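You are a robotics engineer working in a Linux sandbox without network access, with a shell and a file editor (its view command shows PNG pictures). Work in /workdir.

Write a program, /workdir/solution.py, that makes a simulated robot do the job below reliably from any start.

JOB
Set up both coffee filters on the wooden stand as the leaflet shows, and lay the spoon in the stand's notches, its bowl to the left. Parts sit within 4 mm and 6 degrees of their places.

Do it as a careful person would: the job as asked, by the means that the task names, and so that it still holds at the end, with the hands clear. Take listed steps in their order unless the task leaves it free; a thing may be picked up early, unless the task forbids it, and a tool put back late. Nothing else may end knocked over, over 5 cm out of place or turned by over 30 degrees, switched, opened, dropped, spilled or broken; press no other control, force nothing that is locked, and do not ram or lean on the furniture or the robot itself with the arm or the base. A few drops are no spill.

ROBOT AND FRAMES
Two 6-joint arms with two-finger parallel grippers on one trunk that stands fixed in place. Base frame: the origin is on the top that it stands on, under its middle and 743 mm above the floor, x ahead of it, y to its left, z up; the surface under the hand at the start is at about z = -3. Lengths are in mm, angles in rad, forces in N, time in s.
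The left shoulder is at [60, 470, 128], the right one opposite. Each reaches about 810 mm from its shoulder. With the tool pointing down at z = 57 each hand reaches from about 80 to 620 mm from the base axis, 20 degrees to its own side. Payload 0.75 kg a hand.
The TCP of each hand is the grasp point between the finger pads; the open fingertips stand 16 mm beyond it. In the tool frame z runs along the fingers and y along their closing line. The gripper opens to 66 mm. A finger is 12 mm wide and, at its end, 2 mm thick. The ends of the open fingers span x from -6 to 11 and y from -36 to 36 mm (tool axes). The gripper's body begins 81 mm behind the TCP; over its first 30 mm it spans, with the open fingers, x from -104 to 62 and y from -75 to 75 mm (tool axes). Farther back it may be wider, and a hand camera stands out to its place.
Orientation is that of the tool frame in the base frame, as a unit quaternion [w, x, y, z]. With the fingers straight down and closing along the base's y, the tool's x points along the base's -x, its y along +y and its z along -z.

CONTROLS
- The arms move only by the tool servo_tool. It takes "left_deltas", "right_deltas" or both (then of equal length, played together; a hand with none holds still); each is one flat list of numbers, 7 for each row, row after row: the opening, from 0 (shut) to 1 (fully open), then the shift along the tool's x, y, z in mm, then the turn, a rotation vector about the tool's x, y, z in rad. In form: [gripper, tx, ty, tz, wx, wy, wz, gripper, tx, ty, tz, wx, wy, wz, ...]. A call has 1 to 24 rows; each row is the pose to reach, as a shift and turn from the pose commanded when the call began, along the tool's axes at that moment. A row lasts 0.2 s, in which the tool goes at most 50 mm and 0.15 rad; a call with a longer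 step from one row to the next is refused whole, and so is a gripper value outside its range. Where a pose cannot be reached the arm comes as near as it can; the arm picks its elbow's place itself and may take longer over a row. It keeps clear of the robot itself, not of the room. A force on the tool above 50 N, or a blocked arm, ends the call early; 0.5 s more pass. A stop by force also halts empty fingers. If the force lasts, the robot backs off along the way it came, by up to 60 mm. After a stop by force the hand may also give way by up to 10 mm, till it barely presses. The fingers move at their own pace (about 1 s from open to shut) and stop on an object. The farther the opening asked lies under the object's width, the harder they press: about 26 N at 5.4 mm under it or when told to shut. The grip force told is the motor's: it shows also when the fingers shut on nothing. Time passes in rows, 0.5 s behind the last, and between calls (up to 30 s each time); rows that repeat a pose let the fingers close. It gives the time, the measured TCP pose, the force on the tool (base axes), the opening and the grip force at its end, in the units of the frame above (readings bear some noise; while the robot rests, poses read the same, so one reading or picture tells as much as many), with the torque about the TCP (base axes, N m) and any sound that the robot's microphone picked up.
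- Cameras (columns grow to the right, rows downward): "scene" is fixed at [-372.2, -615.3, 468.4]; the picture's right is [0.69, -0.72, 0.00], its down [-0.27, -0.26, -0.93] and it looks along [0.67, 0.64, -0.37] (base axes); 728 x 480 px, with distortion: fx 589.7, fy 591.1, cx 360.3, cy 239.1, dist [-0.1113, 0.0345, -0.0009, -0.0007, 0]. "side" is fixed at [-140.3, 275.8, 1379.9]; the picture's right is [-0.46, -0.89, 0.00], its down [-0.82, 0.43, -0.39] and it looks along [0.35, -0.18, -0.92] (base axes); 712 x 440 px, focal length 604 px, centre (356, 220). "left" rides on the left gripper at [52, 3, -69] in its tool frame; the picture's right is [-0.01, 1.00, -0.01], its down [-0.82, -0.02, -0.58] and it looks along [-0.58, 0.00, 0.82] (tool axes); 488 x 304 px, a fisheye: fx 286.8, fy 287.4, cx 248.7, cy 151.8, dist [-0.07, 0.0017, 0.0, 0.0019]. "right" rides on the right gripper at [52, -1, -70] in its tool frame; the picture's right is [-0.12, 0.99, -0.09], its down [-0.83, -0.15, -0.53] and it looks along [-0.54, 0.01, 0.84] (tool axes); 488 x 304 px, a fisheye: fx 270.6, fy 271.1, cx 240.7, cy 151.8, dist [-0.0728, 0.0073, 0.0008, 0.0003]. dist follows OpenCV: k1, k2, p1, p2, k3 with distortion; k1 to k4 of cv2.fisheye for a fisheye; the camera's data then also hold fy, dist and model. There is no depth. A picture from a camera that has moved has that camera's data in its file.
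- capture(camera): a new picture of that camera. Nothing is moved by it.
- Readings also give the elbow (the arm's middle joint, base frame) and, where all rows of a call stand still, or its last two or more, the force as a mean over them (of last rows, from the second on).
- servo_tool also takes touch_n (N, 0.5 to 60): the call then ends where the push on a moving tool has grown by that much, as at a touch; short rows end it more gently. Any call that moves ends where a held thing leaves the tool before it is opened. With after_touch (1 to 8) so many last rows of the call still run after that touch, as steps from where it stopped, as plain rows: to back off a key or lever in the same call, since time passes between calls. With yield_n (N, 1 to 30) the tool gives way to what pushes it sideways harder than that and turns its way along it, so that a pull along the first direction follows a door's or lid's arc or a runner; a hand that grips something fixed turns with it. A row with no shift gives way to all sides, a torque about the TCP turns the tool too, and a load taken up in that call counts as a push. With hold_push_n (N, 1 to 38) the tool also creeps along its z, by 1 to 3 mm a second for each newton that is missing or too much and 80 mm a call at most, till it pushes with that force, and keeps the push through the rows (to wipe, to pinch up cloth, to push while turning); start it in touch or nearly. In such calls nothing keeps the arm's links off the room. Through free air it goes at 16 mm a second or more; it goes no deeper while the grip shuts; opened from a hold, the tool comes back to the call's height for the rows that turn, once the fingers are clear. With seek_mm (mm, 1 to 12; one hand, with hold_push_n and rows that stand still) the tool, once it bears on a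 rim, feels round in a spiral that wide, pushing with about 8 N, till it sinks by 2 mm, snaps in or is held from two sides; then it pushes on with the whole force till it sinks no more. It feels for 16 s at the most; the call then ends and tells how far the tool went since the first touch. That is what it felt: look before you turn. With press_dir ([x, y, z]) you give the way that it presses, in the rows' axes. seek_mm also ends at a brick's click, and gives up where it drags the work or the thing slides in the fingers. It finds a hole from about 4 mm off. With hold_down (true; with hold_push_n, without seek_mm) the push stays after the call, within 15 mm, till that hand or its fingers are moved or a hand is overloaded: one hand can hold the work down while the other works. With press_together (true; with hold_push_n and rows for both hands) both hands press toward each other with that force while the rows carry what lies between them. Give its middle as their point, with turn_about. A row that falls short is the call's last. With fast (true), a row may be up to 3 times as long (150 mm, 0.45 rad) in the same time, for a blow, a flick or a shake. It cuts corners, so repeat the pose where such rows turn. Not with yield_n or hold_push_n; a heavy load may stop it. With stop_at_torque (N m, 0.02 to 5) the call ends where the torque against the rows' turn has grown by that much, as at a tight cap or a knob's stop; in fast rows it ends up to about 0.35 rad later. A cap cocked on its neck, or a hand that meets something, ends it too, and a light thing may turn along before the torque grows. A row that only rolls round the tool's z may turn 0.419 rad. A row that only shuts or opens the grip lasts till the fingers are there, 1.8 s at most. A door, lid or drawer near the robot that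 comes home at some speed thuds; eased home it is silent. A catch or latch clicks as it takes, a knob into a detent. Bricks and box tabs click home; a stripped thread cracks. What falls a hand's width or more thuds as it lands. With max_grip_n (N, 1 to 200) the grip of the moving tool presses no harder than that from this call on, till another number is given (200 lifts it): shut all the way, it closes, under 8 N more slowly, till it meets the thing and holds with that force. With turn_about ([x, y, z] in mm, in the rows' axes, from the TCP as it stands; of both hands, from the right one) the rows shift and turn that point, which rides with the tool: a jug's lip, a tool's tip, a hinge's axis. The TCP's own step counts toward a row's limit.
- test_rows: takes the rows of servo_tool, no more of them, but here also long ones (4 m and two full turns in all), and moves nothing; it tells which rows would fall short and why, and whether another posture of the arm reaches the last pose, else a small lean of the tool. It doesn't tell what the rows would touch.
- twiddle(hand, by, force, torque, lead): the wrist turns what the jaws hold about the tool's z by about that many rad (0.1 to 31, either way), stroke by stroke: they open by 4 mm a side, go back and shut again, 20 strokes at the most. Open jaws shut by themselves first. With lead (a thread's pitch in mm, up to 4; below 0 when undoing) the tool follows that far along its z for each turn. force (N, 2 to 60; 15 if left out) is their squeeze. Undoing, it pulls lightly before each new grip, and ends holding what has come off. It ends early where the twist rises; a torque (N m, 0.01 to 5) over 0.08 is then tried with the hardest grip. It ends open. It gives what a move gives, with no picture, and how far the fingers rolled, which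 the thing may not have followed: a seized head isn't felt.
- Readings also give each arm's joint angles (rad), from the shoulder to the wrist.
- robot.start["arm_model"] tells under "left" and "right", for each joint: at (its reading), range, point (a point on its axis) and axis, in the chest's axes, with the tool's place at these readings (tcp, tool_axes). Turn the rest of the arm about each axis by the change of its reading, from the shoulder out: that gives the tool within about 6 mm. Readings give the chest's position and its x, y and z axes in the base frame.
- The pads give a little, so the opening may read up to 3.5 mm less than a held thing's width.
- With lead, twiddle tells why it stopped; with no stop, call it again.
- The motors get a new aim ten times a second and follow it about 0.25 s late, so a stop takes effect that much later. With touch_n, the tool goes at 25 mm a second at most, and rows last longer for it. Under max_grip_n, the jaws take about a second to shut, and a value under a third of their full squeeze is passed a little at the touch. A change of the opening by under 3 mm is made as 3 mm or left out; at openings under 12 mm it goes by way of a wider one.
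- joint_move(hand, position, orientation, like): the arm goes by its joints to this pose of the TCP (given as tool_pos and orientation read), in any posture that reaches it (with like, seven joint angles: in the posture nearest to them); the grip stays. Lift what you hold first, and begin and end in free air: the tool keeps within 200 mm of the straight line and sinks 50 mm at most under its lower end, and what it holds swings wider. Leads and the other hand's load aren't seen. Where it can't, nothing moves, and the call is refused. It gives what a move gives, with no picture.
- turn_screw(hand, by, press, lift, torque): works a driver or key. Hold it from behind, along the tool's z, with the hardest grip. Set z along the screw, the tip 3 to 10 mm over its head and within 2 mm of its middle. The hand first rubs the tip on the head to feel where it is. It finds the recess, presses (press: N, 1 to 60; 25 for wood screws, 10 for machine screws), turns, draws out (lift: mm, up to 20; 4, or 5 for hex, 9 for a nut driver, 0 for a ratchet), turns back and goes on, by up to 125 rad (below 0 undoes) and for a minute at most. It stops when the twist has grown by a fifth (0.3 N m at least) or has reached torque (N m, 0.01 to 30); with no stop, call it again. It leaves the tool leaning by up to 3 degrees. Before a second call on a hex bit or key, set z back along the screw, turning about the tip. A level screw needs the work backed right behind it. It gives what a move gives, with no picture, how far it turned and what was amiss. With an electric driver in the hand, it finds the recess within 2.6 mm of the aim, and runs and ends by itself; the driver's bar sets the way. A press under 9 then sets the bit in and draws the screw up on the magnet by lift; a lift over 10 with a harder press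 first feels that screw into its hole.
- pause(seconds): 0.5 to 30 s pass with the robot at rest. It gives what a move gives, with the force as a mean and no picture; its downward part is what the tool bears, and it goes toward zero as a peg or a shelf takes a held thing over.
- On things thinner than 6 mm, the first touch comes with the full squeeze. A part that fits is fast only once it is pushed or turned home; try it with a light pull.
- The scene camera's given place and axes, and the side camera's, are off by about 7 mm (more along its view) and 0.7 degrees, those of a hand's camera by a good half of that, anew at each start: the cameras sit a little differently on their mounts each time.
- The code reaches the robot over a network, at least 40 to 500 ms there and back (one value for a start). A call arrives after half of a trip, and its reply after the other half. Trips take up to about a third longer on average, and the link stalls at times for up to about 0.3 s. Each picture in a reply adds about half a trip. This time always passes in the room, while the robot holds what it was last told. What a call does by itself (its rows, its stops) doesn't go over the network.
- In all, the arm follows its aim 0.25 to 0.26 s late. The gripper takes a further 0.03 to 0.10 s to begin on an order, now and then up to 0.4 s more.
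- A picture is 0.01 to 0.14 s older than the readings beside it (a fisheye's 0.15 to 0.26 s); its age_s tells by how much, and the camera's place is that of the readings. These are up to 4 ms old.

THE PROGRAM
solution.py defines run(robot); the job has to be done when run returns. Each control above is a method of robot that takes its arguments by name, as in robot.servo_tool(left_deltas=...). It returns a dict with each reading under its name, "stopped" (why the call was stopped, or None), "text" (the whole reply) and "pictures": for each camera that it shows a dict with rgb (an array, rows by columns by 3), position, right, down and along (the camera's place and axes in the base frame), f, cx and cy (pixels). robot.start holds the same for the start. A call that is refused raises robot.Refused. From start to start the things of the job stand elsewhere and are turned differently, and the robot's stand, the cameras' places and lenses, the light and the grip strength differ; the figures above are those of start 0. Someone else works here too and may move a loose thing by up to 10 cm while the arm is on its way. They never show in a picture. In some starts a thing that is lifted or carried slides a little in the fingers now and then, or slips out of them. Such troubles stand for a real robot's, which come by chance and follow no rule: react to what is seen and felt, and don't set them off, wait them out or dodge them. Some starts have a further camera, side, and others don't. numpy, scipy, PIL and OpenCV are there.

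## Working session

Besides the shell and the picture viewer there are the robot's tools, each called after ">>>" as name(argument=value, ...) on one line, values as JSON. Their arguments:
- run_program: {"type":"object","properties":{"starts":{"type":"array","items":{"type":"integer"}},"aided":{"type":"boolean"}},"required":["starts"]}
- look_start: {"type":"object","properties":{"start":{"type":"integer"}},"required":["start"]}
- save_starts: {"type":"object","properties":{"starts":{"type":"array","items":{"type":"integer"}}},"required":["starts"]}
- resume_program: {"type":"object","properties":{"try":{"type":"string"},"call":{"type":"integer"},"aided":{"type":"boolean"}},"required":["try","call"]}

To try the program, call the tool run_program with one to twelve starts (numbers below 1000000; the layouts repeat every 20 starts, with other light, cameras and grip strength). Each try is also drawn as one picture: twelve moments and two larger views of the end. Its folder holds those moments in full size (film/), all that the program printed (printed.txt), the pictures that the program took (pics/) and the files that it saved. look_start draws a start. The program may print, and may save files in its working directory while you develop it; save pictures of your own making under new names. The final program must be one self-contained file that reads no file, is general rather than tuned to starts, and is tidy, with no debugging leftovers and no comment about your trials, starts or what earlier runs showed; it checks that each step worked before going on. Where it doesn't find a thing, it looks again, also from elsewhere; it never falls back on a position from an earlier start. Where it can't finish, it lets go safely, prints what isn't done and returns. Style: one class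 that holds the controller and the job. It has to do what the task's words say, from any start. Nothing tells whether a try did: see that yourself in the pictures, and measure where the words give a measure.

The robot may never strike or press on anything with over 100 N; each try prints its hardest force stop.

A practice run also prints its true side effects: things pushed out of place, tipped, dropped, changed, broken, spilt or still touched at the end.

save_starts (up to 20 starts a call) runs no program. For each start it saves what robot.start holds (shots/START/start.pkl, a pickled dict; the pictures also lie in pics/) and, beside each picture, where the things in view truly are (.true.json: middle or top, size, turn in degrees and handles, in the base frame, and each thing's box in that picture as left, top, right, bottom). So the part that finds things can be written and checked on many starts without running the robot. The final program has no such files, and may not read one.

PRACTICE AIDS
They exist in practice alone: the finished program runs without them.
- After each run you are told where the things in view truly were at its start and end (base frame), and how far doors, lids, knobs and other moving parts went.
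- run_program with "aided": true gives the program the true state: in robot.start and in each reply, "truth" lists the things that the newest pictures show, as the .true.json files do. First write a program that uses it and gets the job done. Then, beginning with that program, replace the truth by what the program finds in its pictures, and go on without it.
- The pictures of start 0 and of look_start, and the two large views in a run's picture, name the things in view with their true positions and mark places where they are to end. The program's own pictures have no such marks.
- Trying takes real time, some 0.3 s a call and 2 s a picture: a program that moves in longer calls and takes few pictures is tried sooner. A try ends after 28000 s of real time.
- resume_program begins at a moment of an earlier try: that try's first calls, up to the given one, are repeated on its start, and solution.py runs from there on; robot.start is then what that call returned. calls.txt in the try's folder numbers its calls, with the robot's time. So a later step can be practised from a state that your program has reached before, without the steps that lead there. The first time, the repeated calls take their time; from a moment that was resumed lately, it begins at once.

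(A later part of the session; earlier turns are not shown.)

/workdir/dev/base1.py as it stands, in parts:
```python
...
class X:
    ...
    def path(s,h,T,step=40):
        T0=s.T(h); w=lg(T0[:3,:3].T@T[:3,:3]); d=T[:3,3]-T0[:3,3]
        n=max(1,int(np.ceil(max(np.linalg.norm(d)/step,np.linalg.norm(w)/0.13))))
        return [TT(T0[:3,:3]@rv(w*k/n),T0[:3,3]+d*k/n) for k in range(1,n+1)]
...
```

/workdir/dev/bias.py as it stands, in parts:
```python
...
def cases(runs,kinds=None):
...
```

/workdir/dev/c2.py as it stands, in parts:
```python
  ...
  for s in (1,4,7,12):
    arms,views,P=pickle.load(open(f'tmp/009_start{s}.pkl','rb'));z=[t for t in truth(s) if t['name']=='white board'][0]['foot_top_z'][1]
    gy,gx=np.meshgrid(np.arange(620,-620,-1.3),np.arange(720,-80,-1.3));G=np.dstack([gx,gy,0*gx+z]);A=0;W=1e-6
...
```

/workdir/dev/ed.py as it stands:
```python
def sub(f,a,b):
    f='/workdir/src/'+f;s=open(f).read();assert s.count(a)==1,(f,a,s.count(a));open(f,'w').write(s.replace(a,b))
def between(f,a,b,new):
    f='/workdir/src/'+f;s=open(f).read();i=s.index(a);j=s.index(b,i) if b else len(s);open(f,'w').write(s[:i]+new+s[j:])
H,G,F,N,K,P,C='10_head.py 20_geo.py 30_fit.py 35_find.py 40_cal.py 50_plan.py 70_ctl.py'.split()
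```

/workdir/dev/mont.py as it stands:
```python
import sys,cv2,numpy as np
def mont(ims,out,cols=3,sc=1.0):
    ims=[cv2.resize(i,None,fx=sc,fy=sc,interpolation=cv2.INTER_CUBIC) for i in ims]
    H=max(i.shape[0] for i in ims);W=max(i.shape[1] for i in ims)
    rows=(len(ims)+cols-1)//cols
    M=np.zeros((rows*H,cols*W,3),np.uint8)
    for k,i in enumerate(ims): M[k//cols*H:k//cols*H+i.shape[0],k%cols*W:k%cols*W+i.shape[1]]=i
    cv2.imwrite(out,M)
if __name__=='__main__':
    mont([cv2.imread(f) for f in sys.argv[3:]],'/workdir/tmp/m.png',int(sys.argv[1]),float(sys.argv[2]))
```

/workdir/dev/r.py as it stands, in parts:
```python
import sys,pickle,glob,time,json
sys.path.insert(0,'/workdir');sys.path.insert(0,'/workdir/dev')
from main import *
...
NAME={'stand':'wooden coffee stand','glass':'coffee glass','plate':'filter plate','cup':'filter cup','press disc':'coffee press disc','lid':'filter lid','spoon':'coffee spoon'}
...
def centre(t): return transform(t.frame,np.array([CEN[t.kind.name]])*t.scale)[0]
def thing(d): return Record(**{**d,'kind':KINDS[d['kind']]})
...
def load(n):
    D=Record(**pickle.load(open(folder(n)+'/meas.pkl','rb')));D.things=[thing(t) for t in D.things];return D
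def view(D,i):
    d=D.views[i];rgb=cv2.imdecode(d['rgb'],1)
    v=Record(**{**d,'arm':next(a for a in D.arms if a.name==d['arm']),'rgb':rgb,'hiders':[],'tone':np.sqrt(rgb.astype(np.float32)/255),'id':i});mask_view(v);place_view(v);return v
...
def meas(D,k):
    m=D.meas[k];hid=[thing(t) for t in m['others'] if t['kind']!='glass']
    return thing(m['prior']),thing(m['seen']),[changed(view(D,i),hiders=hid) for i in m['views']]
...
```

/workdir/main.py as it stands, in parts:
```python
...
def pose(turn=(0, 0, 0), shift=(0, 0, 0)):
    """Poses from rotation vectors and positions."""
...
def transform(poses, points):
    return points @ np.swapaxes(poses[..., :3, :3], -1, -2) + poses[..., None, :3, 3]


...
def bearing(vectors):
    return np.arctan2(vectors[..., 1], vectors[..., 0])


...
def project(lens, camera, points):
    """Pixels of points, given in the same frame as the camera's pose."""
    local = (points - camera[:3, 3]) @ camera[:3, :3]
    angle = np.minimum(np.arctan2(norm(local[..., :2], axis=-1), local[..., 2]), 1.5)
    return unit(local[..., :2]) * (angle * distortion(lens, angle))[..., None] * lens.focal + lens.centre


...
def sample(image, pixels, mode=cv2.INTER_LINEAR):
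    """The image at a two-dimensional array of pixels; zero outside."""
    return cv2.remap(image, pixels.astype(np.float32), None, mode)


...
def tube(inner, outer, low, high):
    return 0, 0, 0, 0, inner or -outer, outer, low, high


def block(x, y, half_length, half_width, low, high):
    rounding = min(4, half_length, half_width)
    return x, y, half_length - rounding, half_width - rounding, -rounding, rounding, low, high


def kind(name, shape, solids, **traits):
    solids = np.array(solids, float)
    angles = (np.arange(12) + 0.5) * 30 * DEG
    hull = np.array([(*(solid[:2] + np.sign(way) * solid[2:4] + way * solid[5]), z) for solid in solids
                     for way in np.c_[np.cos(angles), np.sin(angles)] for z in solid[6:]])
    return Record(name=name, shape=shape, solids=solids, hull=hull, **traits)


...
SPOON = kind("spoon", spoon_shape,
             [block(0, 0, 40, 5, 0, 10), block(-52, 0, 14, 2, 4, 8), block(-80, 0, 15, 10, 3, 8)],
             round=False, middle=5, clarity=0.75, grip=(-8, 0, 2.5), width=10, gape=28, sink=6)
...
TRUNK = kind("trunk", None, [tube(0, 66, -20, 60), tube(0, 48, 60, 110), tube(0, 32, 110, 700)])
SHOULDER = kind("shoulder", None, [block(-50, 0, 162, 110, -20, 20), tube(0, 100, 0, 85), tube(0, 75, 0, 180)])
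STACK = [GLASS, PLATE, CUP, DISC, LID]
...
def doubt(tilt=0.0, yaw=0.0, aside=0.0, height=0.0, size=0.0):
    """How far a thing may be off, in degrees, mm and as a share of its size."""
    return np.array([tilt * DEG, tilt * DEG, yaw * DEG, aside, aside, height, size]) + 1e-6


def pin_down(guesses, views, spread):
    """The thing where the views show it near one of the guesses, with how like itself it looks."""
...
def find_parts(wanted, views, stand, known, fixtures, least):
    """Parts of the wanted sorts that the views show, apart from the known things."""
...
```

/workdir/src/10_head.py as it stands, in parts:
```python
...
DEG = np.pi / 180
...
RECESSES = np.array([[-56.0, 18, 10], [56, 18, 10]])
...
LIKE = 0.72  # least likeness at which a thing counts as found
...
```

View /workdir/tmp/m.png

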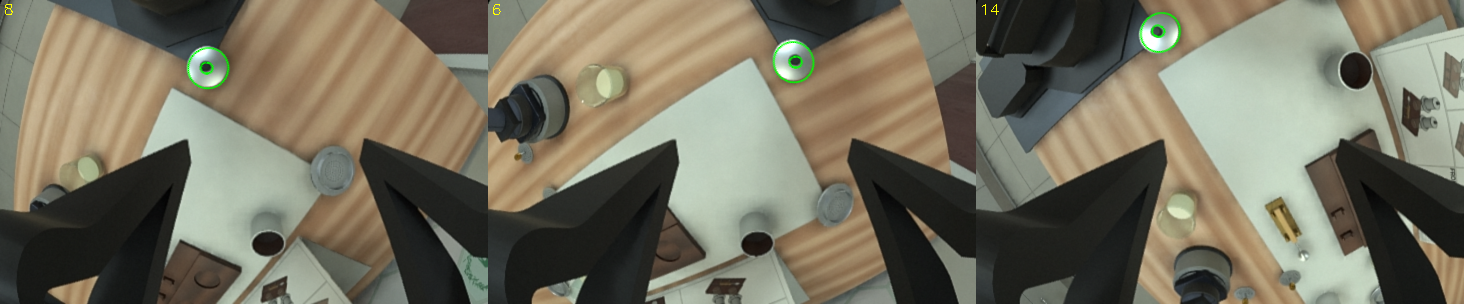

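```bash
cd /workdir && python3 - <<'E'
import sys;sys.path.insert(0,'/workdir/dev')
from r import *
D=load('26_19');V=[view(D,i) for i in range(16)];ims=[]
xs=np.arange(0,240,.5);ys=np.arange(330,570,.5);G=np.stack(np.meshgrid(xs,ys),-1)
for i in (10,11,14):
    v=V[i];P=np.dstack([G,np.full(G.shape[:2],-2.)]);im=sample((v.tone[:,:,::-1]*300).clip(0,255).astype(np.uint8),project(v.lens,v.camera,P),cv2.INTER_CUBIC)
    for x in range(0,240,40): cv2.putText(im,f'|{x}',(2*x-2,12),0,.4,(0,0,255),1)
    for y in range(360,570,40): cv2.putText(im,f'-{y}',(0,2*(y-330)+4),0,.4,(0,0,255),1)
    ims.append(im);print(v.camera[:3,3])
a=cv2.imread('shots/19/pics/000_scene.png');s=cv2.imread('shots/19/pics/000_side.png')
cv2.imwrite('tmp/m.png',np.vstack([np.hstack(ims),cv2.resize(a[180:420,4:724],None,fx=2,fy=2,interpolation=cv2.INTER_CUBIC)]))
for n in range(20):
    T={}
    for f in glob.glob(f'shots/{n}/pics/*.true.json'):
        d=json.load(open(f));d=d if isinstance(d,list) else d.get('things',[])
        for t in d:
            x,y,z=t['centre']
            if t['name'] in NAME.values() and x<205 and abs(y)>325: T[x,y]=(t['name'][-5:],x,y,t['foot_top_z'][0],t['tilt'])
    if T: print(n,*T.values())
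E
```

```text
[117.7 256.  363.4]
[219.8 235.2 358.7]
[212.7 267.7 359.2]
0 ('plate', 195.0, -356.0, -5.0, 4)
2 (' disc', 177.0, 368.0, -3.0, 0)
3 (' disc', 182.0, 331.0, -13.0, 19)
4 ('plate', 201.0, 361.0, -4.0, 0)
6 ('r cup', 157.0, -330.0, -4.0, 0)
8 ('r cup', 177.0, 376.0, -12.0, 15) (' disc', 195.0, 460.0, -8.0, 0)
13 (' disc', 119.0, 341.0, 3.0, 0)
18 ('r lid', 168.0, -345.0, -6.0, 19)
19 ('r lid', 167.0, 368.0, -6.0, 0) ('r lid', 152.0, -327.0, 3.0, 0)
```

View /workdir/tmp/m.png

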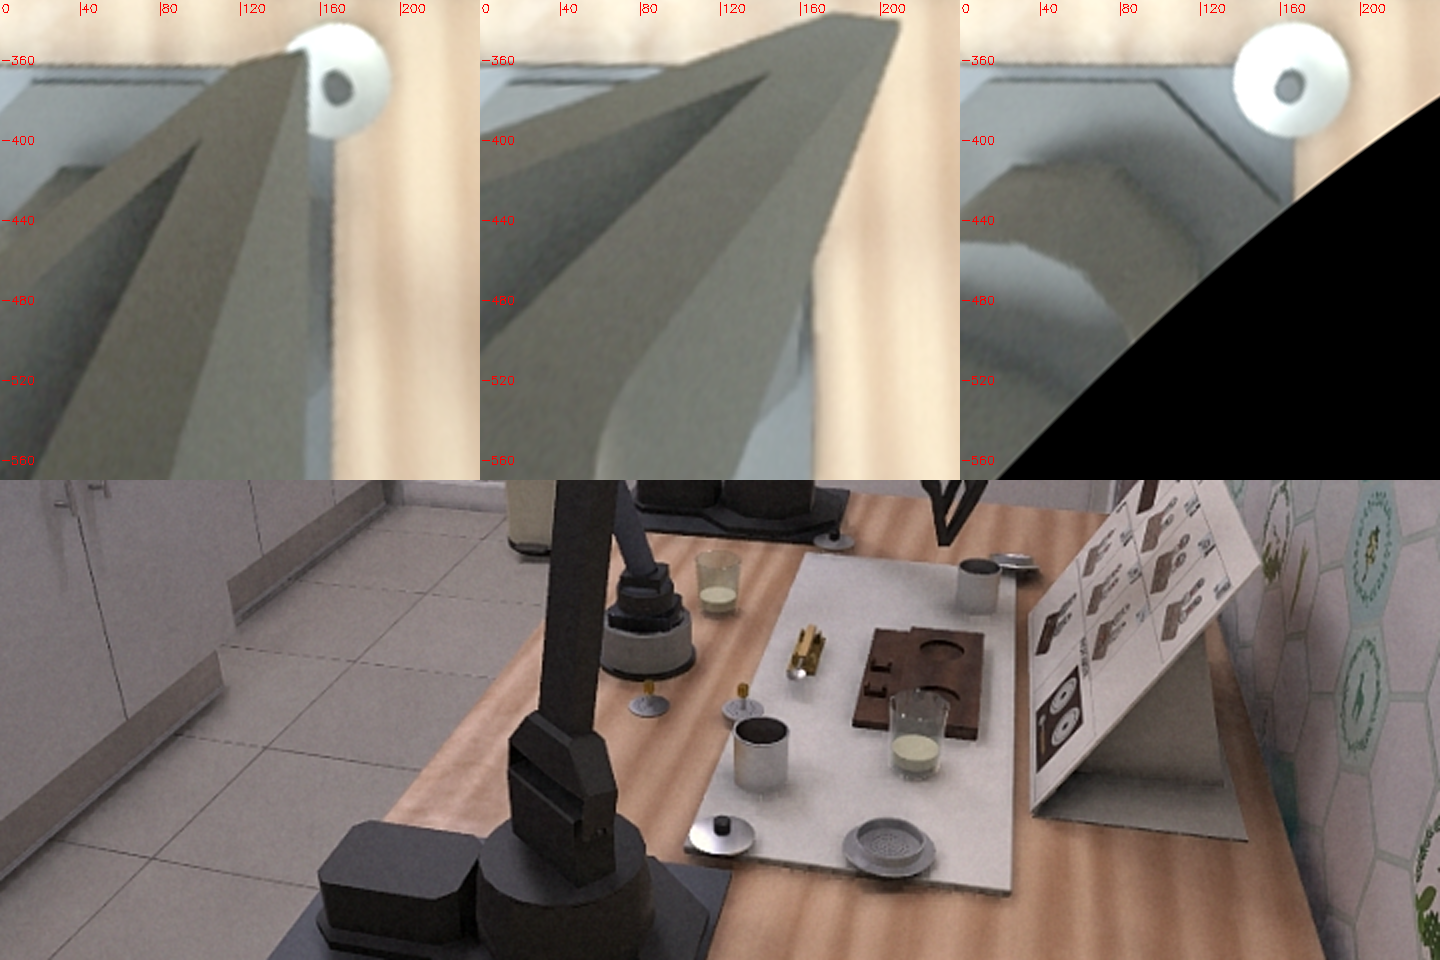

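```bash
cd /workdir && python3 - <<'E'
import sys;sys.path.insert(0,'dev')
from ed import *
sub(F,'''[block(-50, 0, 162, 110, -20, 20), tube(0, 100, 0, 85), tube(0, 75, 0, 180)])''','''[block(-50, 0, 162, 110, -20, 0), tube(0, 106, 0, 16), tube(0, 80, 0, 180)])''')
E
./mk dev/log.py
cat > dev/rad.py <<'E'
from bias import *
R=defaultdict(list)
for n in sys.argv[1:]:
    last=None
    for _,D,k,m,t,B in cases([n],['glass','plate','cup','lid','press disc']):
        st=thing(m['others'][0]);e=centre(thing(m['seen']))
        if m['held']: last=(D.views[m['views'][-1]]['arm'],e,t,m['seen']['frame']);continue
        if last is None: continue
        arm=next(a for a in D.arms if a.name==last[0]);rec=min(transform(st.frame,st.scale*RECESSES),key=lambda p:norm(p-e));Rz=pose(bearing(rec-arm.points[1])*Z)[:3,:3]*[1,arm.side,1]
        R[m['prior']['kind']].append(np.r_[((last[3][:3,3]-rec)@Rz)[:2],(last[3][:3,2]@Rz)[:1]/DEG,((e-rec)@Rz)[:2],((t-rec)@Rz)[:2]]);last=None
print('held foot r,t, tilt | seen r,t | true r,t')
for k in R: a=np.array(R[k]);print(k,len(a),a.mean(0),a.std(0))
E
python3 dev/rad.py 25_{6,9,11,13} 26_{11,12,14,16,17,18,19,2}
cat > dev/fnd.py <<'E'
from r import *
for n in sys.argv[1:]:
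    D=load(n);V=[view(D,i) for i in range(32)];st=thing(D.meas[0]['prior'] if D.meas[0]['prior']['kind']=='stand' else D.meas[0]['others'][0])
    fx=[t for t in D.things if t.kind.name in('trunk','shoulder','leaflet','table and wall')]
    P=find_parts(STACK*2+[SPOON],V,st,[],fx,LIKE)
    ok=lambda p:any(norm(centre(p)-t['centre'])<18 for t in D.start if t['name']==NAME[p.kind.name])
    print(n,len(P),' '.join(f'{p.kind.name[:2]}{p.likeness:.2f}'+'!'*(not ok(p)) for p in P if p.likeness<.92 or not ok(p)),'| false',' '.join(f'{p.kind.name[:2]}{p.likeness:.2f}' for p in find_parts.info if not ok(p) and p.likeness>.55 and all(p is not q for q in P)))
E
python3 dev/fnd.py 25_{6,9,13} 26_{11,12} & python3 dev/fnd.py 26_{14,16,17,18,19,2}; wait
```

```text
held foot r,t, tilt | seen r,t | true r,t
glass 41 [-0.3  0.   0.7 -0.4  0.1 -0.3  0.1] [1.  1.1 0.7 0.9 0.6 0.8 0.7]
plate 24 [-0.3  0.1  0.9 -0.4  0.1 -0.4  0.2] [0.7 0.5 1.  0.8 0.7 0.9 0.9]
cup 27 [-3.8  1.5  1.3  0.2 -0.1  0.5  0.1] [18.5  8.7  1.   0.9  0.8  1.4  0.9]
press disc 20 [-0.4  0.2  0.3  1.1  0.   1.5  0.2] [1.2 0.9 1.2 0.9 1.  1.1 0.9]
lid 23 [ 0.1 -0.1  1.7  0.2  0.1  0.5  0.2] [1.1 0.5 1.5 0.8 0.7 0.9 1. ]
25_6 11 pr0.92 pl0.86 | false gl0.60 gl0.60 gl0.62 gl0.59
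25_9 11 pr0.77 | false pr0.71 gl0.60 gl0.56 gl0.57 gl0.59
25_13 11 sp0.87 pr0.85 pl0.85 pl0.76 | false pl0.60 sp0.59 pr0.62 sp0.58 gl0.56 gl0.60
26_11 11 pl0.92 | false gl0.73 gl0.64 gl0.60 gl0.59
26_12 11 sp0.89 pl0.84 | false gl0.63 gl0.62 gl0.57
26_14 11 pr0.82 pr0.77 sp0.76 | false sp0.59 sp0.58 sp0.57 gl0.58 gl0.57 gl0.70
26_16 11 pr0.88 pr0.86 pl0.86 | false pr0.63 gl0.64 gl0.60 gl0.55 gl0.58 gl0.60 gl0.56
26_17 11 pr0.92 pl0.87 gl0.91 | false gl0.96 gl0.68 gl0.60 gl0.61
26_18 11 pr0.91 pl0.89 | false pr0.56 gl0.63 gl0.62 gl0.62 gl0.72
26_19 11 sp0.82 pl0.80 pr0.78 pr0.75 | false sp0.56 sp0.68 pr0.61 sp0.65 gl0.59 gl0.61 gl0.89 gl0.59
26_2 10  | false gl0.61 gl0.56 gl0.58
```

```bash
cd /workdir && cat > dev/dv.py <<'E'
from bias import *
R=defaultdict(list);kinds=sys.argv[1].replace('disc','press disc').split(',')
for n in sys.argv[2:]:
    want={k:(t,B) for _,D,k,m,t,B in cases([n],kinds)};hold=None;D=load(n)
    for k,m in enumerate(D.meas[:110]):
        if m['prior']['kind'] not in kinds or m['spread'][3]>2.5 and m['spread'][5]<.5: continue
        if not m['held']: hold=None;continue
        p,s,vs=meas(D,k)
        if hold is None: hold=inv(p.frame)@vs[0].tool
        p.frame=vs[0].tool@inv(hold)
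        if k in want:
            t,B=want[k]
            for name,r in (('prior',p),('run',s),('tight',pin_down([p],vs,doubt(1.2,3,1,.5))),('wide',pin_down([p],vs,doubt(3,3,2,2)))):
                R[p.kind.name,name].append(np.r_[(centre(r)-t)@B,(r.frame[:3,2]-p.frame[:3,2])@B[:,:2]/DEG,getattr(r,'likeness',0)])
np.set_printoptions(precision=2)
for k in R: a=np.array(R[k]);print(k,len(a),a.mean(0),a.std(0))
E
R="26_11 26_12 26_14 26_16 26_17 26_18 26_19 26_2"; python3 dev/dv.py disc,lid $R & python3 dev/dv.py cup $R; wait
```

```text
('cup', 'prior') 42 [-0.09 -0.06 -0.19  0.    0.    1.01] [1.2  0.65 1.18 0.   0.   0.04]
('cup', 'run') 42 [-0.3   0.18 -0.04 -0.15  0.17  1.05] [0.69 0.58 0.73 1.52 0.73 0.08]
('cup', 'tight') 42 [-0.12  0.23 -0.34 -0.32  0.11  1.05] [0.92 0.66 0.99 0.92 0.48 0.09]
('cup', 'wide') 42 [-0.28  0.18 -0.06 -0.16  0.15  1.05] [0.67 0.58 0.73 1.51 0.72 0.08]
('press disc', 'prior') 24 [ 0.14 -0.19 -0.67  0.    0.    0.89] [0.62 0.88 0.89 0.   0.   0.08]
('press disc', 'run') 24 [-0.65  0.13 -0.37  1.    0.35  0.9 ] [0.72 0.89 0.85 1.22 0.58 0.08]
('press disc', 'tight') 24 [-0.51  0.08 -0.48  1.01  0.42  0.91] [0.6  0.82 0.73 0.93 0.52 0.07]
('press disc', 'wide') 24 [-0.62  0.08 -0.31  0.94  0.36  0.91] [0.69 0.87 0.89 1.1  0.53 0.07]
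('lid', 'prior') 34 [-0.28  0.03 -0.94  0.    0.    1.01] [0.83 0.72 0.74 0.   0.   0.04]
('lid', 'run') 34 [-0.45  0.41 -0.96 -1.22 -0.11  0.91] [0.71 0.68 0.76 2.26 0.57 0.06]
('lid', 'tight') 34 [-0.44  0.42 -1.02 -1.04 -0.01  0.91] [0.71 0.66 0.73 1.99 0.49 0.07]
('lid', 'wide') 34 [-0.46  0.4  -0.97 -1.14 -0.11  0.91] [0.73 0.67 0.75 2.3  0.59 0.07]
```

```bash
cd /workdir && wc -l src/*.py && cat mk && cat dev/ed.py
```

```text
   59 src/10_head.py
  238 src/20_geo.py
  256 src/30_fit.py
  156 src/35_find.py
  108 src/40_cal.py
  172 src/50_plan.py
  432 src/70_ctl.py
 1421 total
#!/bin/bash
# ./mk [hook files] : builds main.py (with #DEV lines), final.py (without) and solution.py (main + hooks, or final)
cd /workdir; cat src/*.py > main.py; grep -v '#DEV' main.py > final.py
if [ $# -gt 0 ]; then cat main.py "$@" > solution.py; else cp final.py solution.py; fi
python3 -c "import ast;ast.parse(open('solution.py').read());ast.parse(open('final.py').read())"
def sub(f,a,b):
    f='/workdir/src/'+f;s=open(f).read();assert s.count(a)==1,(f,a,s.count(a));open(f,'w').write(s.replace(a,b))
def between(f,a,b,new):
    f='/workdir/src/'+f;s=open(f).read();i=s.index(a);j=s.index(b,i) if b else len(s);open(f,'w').write(s[:i]+new+s[j:])
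H,G,F,N,K,P,C='10_head.py 20_geo.py 30_fit.py 35_find.py 40_cal.py 50_plan.py 70_ctl.py'.split()
```

```bash
cd /workdir && cat src/10_head.py src/20_geo.py
```

```text
"""Set up two drip coffee filters and their spoon on the wooden stand.

The arms first photograph the table and calibrate themselves from those pictures.
Every thing is then found, grasped, set down and checked by fitting its known edges
to pictures of the hand cameras. Lengths are in mm, angles in rad, poses are 4 x 4.
"""
from contextlib import suppress
from functools import cache
from itertools import chain, combinations, permutations, product
from types import SimpleNamespace as Record

import cv2
import numpy as np
from numpy.linalg import inv, norm
from scipy import fft, ndimage, sparse
from scipy.sparse.csgraph import connected_components
from scipy.spatial.transform import Rotation

DEG = np.pi / 180
X, Y, Z = np.eye(3)

# The robot.
MOVING_JOINTS = [0, 1, 3, 4, 5, 6]
SHOULDER_JOINT = np.eye(6)[1]
JOINT_PLAY = np.array([0.12, 0.75, 0.5, 0.17, 0.27, 0.3]) * DEG  # lag by friction, each way
TOOL_DOWN = np.diag([-1.0, 1.0, -1.0, 1.0])
FINGERTIP = np.array([3.0, 0.0, 16.0])
# Cuts through a finger: z, x from, x to, and y from, y to counted from the pad's end.
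FINGER = np.array([[16, -1.8, 7.8, 0, 2.3], [6, -6.3, 9.7, 1.4, 7], [-4, -10.8, 11.6, 2.8, 11.7],
                   [-14, -15.3, 13.4, 4.2, 16.3], [-25, -20.2, 15.5, 5.8, 21.5],
                   [-31, -23, 18, 6, 24], [-38, -27, 23, 6.5, 26], [-46, -30, 27, 7, 28],
                   [-58, -26, 24, 7, 28], [-75, -24, 20, 7, 30]])
# The rest of the hand, as boxes in the tool's frame: rail, two cameras, wrist.
HAND = [((-32, 25), (-75, 75), (-99, -75)), ((30, 62), (-14, 14), (-92, -68)),
        ((-104, -32), (-25, 25), (-135, -95)), ((-35, 35), (-35, 35), (-230, -110))]
FULL_OPENING = 66.0
# Expected errors of an arm: joint zeros, base turn and shift, camera turn and shift.
ARM_SPREAD = np.r_[np.array([1.3, 0.2, 0.25, 3, 2.2, 2.5]) * DEG,
                   [0.15 * DEG] * 3, [1.6] * 3, [0.2 * DEG] * 3, [0.2] * 3]
VIEW_SPREAD = np.r_[[0.04 * DEG] * 3, [0.2] * 3]  # of one picture's camera pose
PIXEL = 1 / 280  # the angle that a pixel spans
# Survey poses: bearing, distance, height, twist and pitch, for the right arm, in degrees and mm.
SURVEY = [(55, 440, 260, -20, 0), (65, 440, 230, -60, 0), (65, 440, 250, -85, 15),
          (20, 380, 280, -60, -15), (20, 340, 280, -60, 12), (10, 340, 280, -60, 12),
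          (60, 220, 280, -30, 12), (35, 320, 220, 0, -15), (30, 220, 280, 30, 12),
          (0, 280, 280, 60, 12), (80, 220, 280, 120, 25), (60, 280, 280, 120, 25),
          (60, 340, 280, 90, 25), (60, 400, 280, 60, 0), (60, 280, 280, 60, 12), (45, 280, 280, 30, 12)]
PARKING = (0, 280, 280, 30, 0)

# The things, at their usual size.
RECESSES = np.array([[-56.0, 18, 10], [56, 18, 10]])
NOTCHES = np.array([25, -47, 17.5])
# The part of the table that is searched: its corner, the size of a cell and the cells each way.
MAP_CORNER, MAP_CELL, MAP_SIZE = np.array([-130.0, -640]), 2.0, (400, 640)
BOARD = 9.5  # thickness of the board under the stand
LIKE = 0.72  # least likeness at which a thing counts as found
FAINT = 0.48  # least likeness at which a thing counts as still being where it is expected
LEEWAY = 2.4, 3.5  # how far a part may lie aside: what is aimed for, and what is put up with
HOVER = 22.0  # how far over a thing free travel ends


# ---------------------------------------------------------------- poses and kinematics

def pose(turn=(0, 0, 0), shift=(0, 0, 0)):
    """Poses from rotation vectors and positions."""
    turn, shift = np.broadcast_arrays(np.asarray(turn, float), np.asarray(shift, float))
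    result = np.tile(np.eye(4), turn.shape[:-1] + (1, 1))
    matrices = Rotation.from_rotvec(turn.reshape(-1, 3).copy()).as_matrix()
    result[..., :3, :3] = matrices.reshape(turn.shape + (3,))
    result[..., :3, 3] = shift
    return result


def turn_of(poses):
    """Rotation vectors of poses."""
    vectors = Rotation.from_matrix(poses[..., :3, :3].reshape(-1, 3, 3)).as_rotvec()
    return vectors.reshape(poses.shape[:-2] + (3,))


def moved(poses, shift):
    """Poses shifted along the base's axes."""
    return pose(shift=shift) @ poses


def about(point, motion):
    """The motion, with its turn made about the point."""
    return pose(shift=point) @ motion @ pose(shift=-np.asarray(point))


def transform(poses, points):
    return points @ np.swapaxes(poses[..., :3, :3], -1, -2) + poses[..., None, :3, 3]


def unit(vectors):
    return vectors / np.maximum(norm(vectors, axis=-1, keepdims=True), 1e-12)


def wrap(angle):
    return (angle + np.pi) % (2 * np.pi) - np.pi


def bearing(vectors):
    return np.arctan2(vectors[..., 1], vectors[..., 0])


def tilt_of(frame):
    return np.arccos(np.clip(frame[2, 2], -1, 1))


def forward(arm, joints):
    """Tool poses of the nominal arm, and how they turn and shift with each joint."""
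    turns = pose(arm.axes * (joints - arm.at)[..., None])
    links = about(arm.points, turns)
    frame, axes, points = np.tile(np.eye(4), joints.shape[:-1] + (1, 1)), [], []
    for j in range(6):
        axes.append(frame[..., :3, :3] @ arm.axes[j])
        points.append(frame[..., :3, :3] @ arm.points[j] + frame[..., :3, 3])
        frame = frame @ links[..., j, :, :]
    tool, axes, points = frame @ arm.tool, np.stack(axes, -2), np.stack(points, -2)
    twists = np.concatenate([axes, np.cross(axes, tool[..., None, :3, 3] - points)], -1)
    return tool, np.swapaxes(twists, -1, -2)


def backward(arm, tools, guess):
    """Joint angles of the nominal arm for tool poses, and which of them were found."""
    joints = np.array(np.broadcast_to(guess, tools.shape[:-2] + (6,)))
    weight = np.array([200.0, 200, 200, 1, 1, 1])
    for _ in range(20):
        reached, jacobian = forward(arm, joints)
        error = weight * np.concatenate([turn_of(tools @ inv(reached)),
                                         (tools - reached)[..., :3, 3]], -1)
        found = np.abs(error).max(-1) < 0.02
        if found.all():
            break
        rows = np.swapaxes(jacobian, -1, -2) * weight
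        normal = rows @ np.swapaxes(rows, -1, -2) + 10 * np.eye(6)
        step = np.linalg.solve(normal, rows @ error[..., None])[..., 0]
        joints += step / np.maximum(1, 2 * np.abs(step).max(-1, keepdims=True))
    return joints, found


def base_error(arm):
    return about(arm.points[0], pose(arm.errors[6:9], arm.errors[9:12]))


def tool_at(arm, joints):
    """Where the tool truly is at these joint readings."""
    return base_error(arm) @ forward(arm, joints + arm.errors[:6])[0]


def place_of(arm, point):
    """Where a point of the tool is now."""
    return transform(tool_at(arm, arm.joints), point[None])[0]


def swing(arm, rise):
    """The step of the joints that raises the tool by the shoulder alone."""
    return SHOULDER_JOINT * rise / forward(arm, arm.joints)[1][5, 1]


def camera_on_tool(arm):
    return about(FINGERTIP, pose(arm.errors[12:15], arm.errors[15:])) @ arm.mount


def to_polar(arm, tools):
    """Tool poses as bearing and distance from the shoulder, height, twist and two leans."""
    outward = tools[..., :3, 3] - arm.points[1]
    level = tools @ TOOL_DOWN
    heading = np.arctan2(level[..., 1, 0] - level[..., 0, 1], level[..., 0, 0] + level[..., 1, 1])
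    lean = turn_of(pose(-heading[..., None] * Z) @ level)
    return np.stack([bearing(outward), norm(outward[..., :2], axis=-1), tools[..., 2, 3],
                     wrap(heading - bearing(outward)), lean[..., 0], lean[..., 1]], -1)


def from_polar(arm, polar):
    angle, distance, height, twist, roll, pitch = np.moveaxis(np.asarray(polar)[..., None], -2, 0)
    place = arm.points[1] * (X + Y) + distance * (np.cos(angle) * X + np.sin(angle) * Y) + height * Z
    return pose((angle + twist) * Z, place) @ pose(roll * X + pitch * Y) @ TOOL_DOWN


def joints_for(arm, tools):
    """Joint readings that truly bring the tool to these poses, and their room to the limits."""
    nominal = inv(base_error(arm)) @ tools
    polar = to_polar(arm, nominal)
    guess = np.tile([0, 0.2, 1.5, 0, 1.4, 0], tools.shape[:-2] + (1,))
    guess[..., 0], guess[..., 5] = -arm.side * polar[..., 0], arm.side * polar[..., 3]
    joints, found = backward(arm, nominal, guess)
    joints -= arm.errors[:6]
    room = np.minimum(joints - arm.limits[:, 0], arm.limits[:, 1] - joints).min(-1)
    return joints, np.where(found, room, -1.0)


def read_tool(reading, name):
    w, x, y, z = reading[name + "_orientation"]
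    return pose(Rotation.from_quat([x, y, z, w]).as_rotvec(), reading[name + "_tool_pos"])


def read_camera(picture):
    axes = np.transpose([picture["right"], picture["down"], picture["along"]])
    return pose(Rotation.from_matrix(axes).as_rotvec(), picture["position"])


def make_arm(start, name):
    model, chest = start["arm_model"][name], np.array(start["chest position"])
    at, limits, points, axes = (np.array(model[key], float)[MOVING_JOINTS]
                                for key in ("at", "range", "point", "axis"))
    limits += [0.05, -0.05]
    limits[[2, 4], 0] = 0.5, 0.3  # keep elbow and wrist bent
    turn = Rotation.from_matrix(np.transpose(model["tool_axes"])).as_rotvec()
    mount = inv(read_tool(start, name)) @ read_camera(start["pictures"][name])
    return Record(name=name, side=1 if name == "left" else -1, at=at, limits=limits,
                  points=points + chest, axes=unit(axes), tool=pose(turn, model["tcp"] + chest),
                  told_mount=mount, mount=mount,
                  errors=np.zeros(len(ARM_SPREAD)), joints=at.copy(), lead=np.zeros(6),
                  opening=FULL_OPENING, width=start[name + "_gripper_width"],
                  load=None, hold=None, origin=None, view=None, window=None, parked=False)


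# ---------------------------------------------------------------- hand cameras

def distortion(lens, angle):
    return 1 + sum(k * angle ** (2 * n + 2) for n, k in enumerate(lens.dist))


def project(lens, camera, points):
    """Pixels of points, given in the same frame as the camera's pose."""
    local = (points - camera[:3, 3]) @ camera[:3, :3]
    angle = np.minimum(np.arctan2(norm(local[..., :2], axis=-1), local[..., 2]), 1.5)
    return unit(local[..., :2]) * (angle * distortion(lens, angle))[..., None] * lens.focal + lens.centre


def sight_lines(lens, pixels):
    """Unit vectors in the camera's frame through the pixels."""
    flat = (pixels - lens.centre) / lens.focal
    angle = radius = norm(flat, axis=-1, keepdims=True)
    for _ in range(8):
        angle = radius / distortion(lens, angle)
    return np.concatenate([unit(flat) * np.sin(angle), np.cos(angle)], -1)


def sample(image, pixels, mode=cv2.INTER_LINEAR):
    """The image at a two-dimensional array of pixels; zero outside."""
    return cv2.remap(image, pixels.astype(np.float32), None, mode)


def finger_corners(width):
    """Corners of the cuts through both fingers, as finger x cut x corner x 3."""
    return np.array([[[(x, side * (width / 2 + 0.15 + y), z) for x in (x0, x1) for y in (y0, y1)]
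                      for z, x0, x1, y0, y1 in FINGER] for side in (-1, 1)])


def free_pixels(view):
    """The part of a picture that the fingers and the lens's rim leave free."""
    rows, columns = view.tone.shape[:2]
    free = np.zeros((rows, columns), np.uint8)
    cv2.circle(free, (columns // 2, rows // 2), int(0.53 * columns), 1, -1)
    for finger in project(view.lens, camera_on_tool(view.arm), finger_corners(view.width)):
        for cuts in zip(finger, finger[1:]):
            cv2.fillConvexPoly(free, cv2.convexHull(np.vstack(cuts).round().astype(np.int32)), 0)
    return cv2.erode(free, np.ones((9, 9)), borderValue=0)


def edge_field(tone):
    """Each pixel's edge direction as a doubled angle, of length 1 on clear edges and 0 on none."""
    smooth = cv2.GaussianBlur(tone, (0, 0), 0.6)
    across, down = (cv2.Scharr(smooth, -1, *order, scale=1 / 32) for order in ((1, 0), (0, 1)))
    strength = (across ** 2 + down ** 2).sum(2) + 0.015 ** 2
    return np.dstack([(down ** 2 - across ** 2).sum(2), -2 * (across * down).sum(2)]) / strength[..., None]


def doubled(directions):
    x, y = directions[..., 0], directions[..., 1]
    return np.stack([x * x - y * y, 2 * x * y], -1)


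def make_view(arm, picture):
    lens = Record(focal=np.array([picture["f"], picture["fy"]]), dist=picture["dist"],
                  centre=np.array([picture["cx"], picture["cy"]]))
    view = Record(arm=arm, lens=lens, width=arm.width, hiders=[], rgb=picture["rgb"],
                  tone=np.sqrt(picture["rgb"].astype(np.float32) / 255),
                  joints=backward(arm, read_camera(picture) @ inv(arm.told_mount), arm.joints)[0])
    mask_view(view)
    place_view(view)
    return view


def mask_view(view):
    view.free = free_pixels(view)
    view.field = edge_field(view.tone) * view.free[..., None]


def place_view(view):
    view.tool = tool_at(view.arm, view.joints)
    view.camera = view.tool @ camera_on_tool(view.arm)


HEADINGS = pose(np.arange(0, 360, 15)[:, None] * DEG * Z)
```

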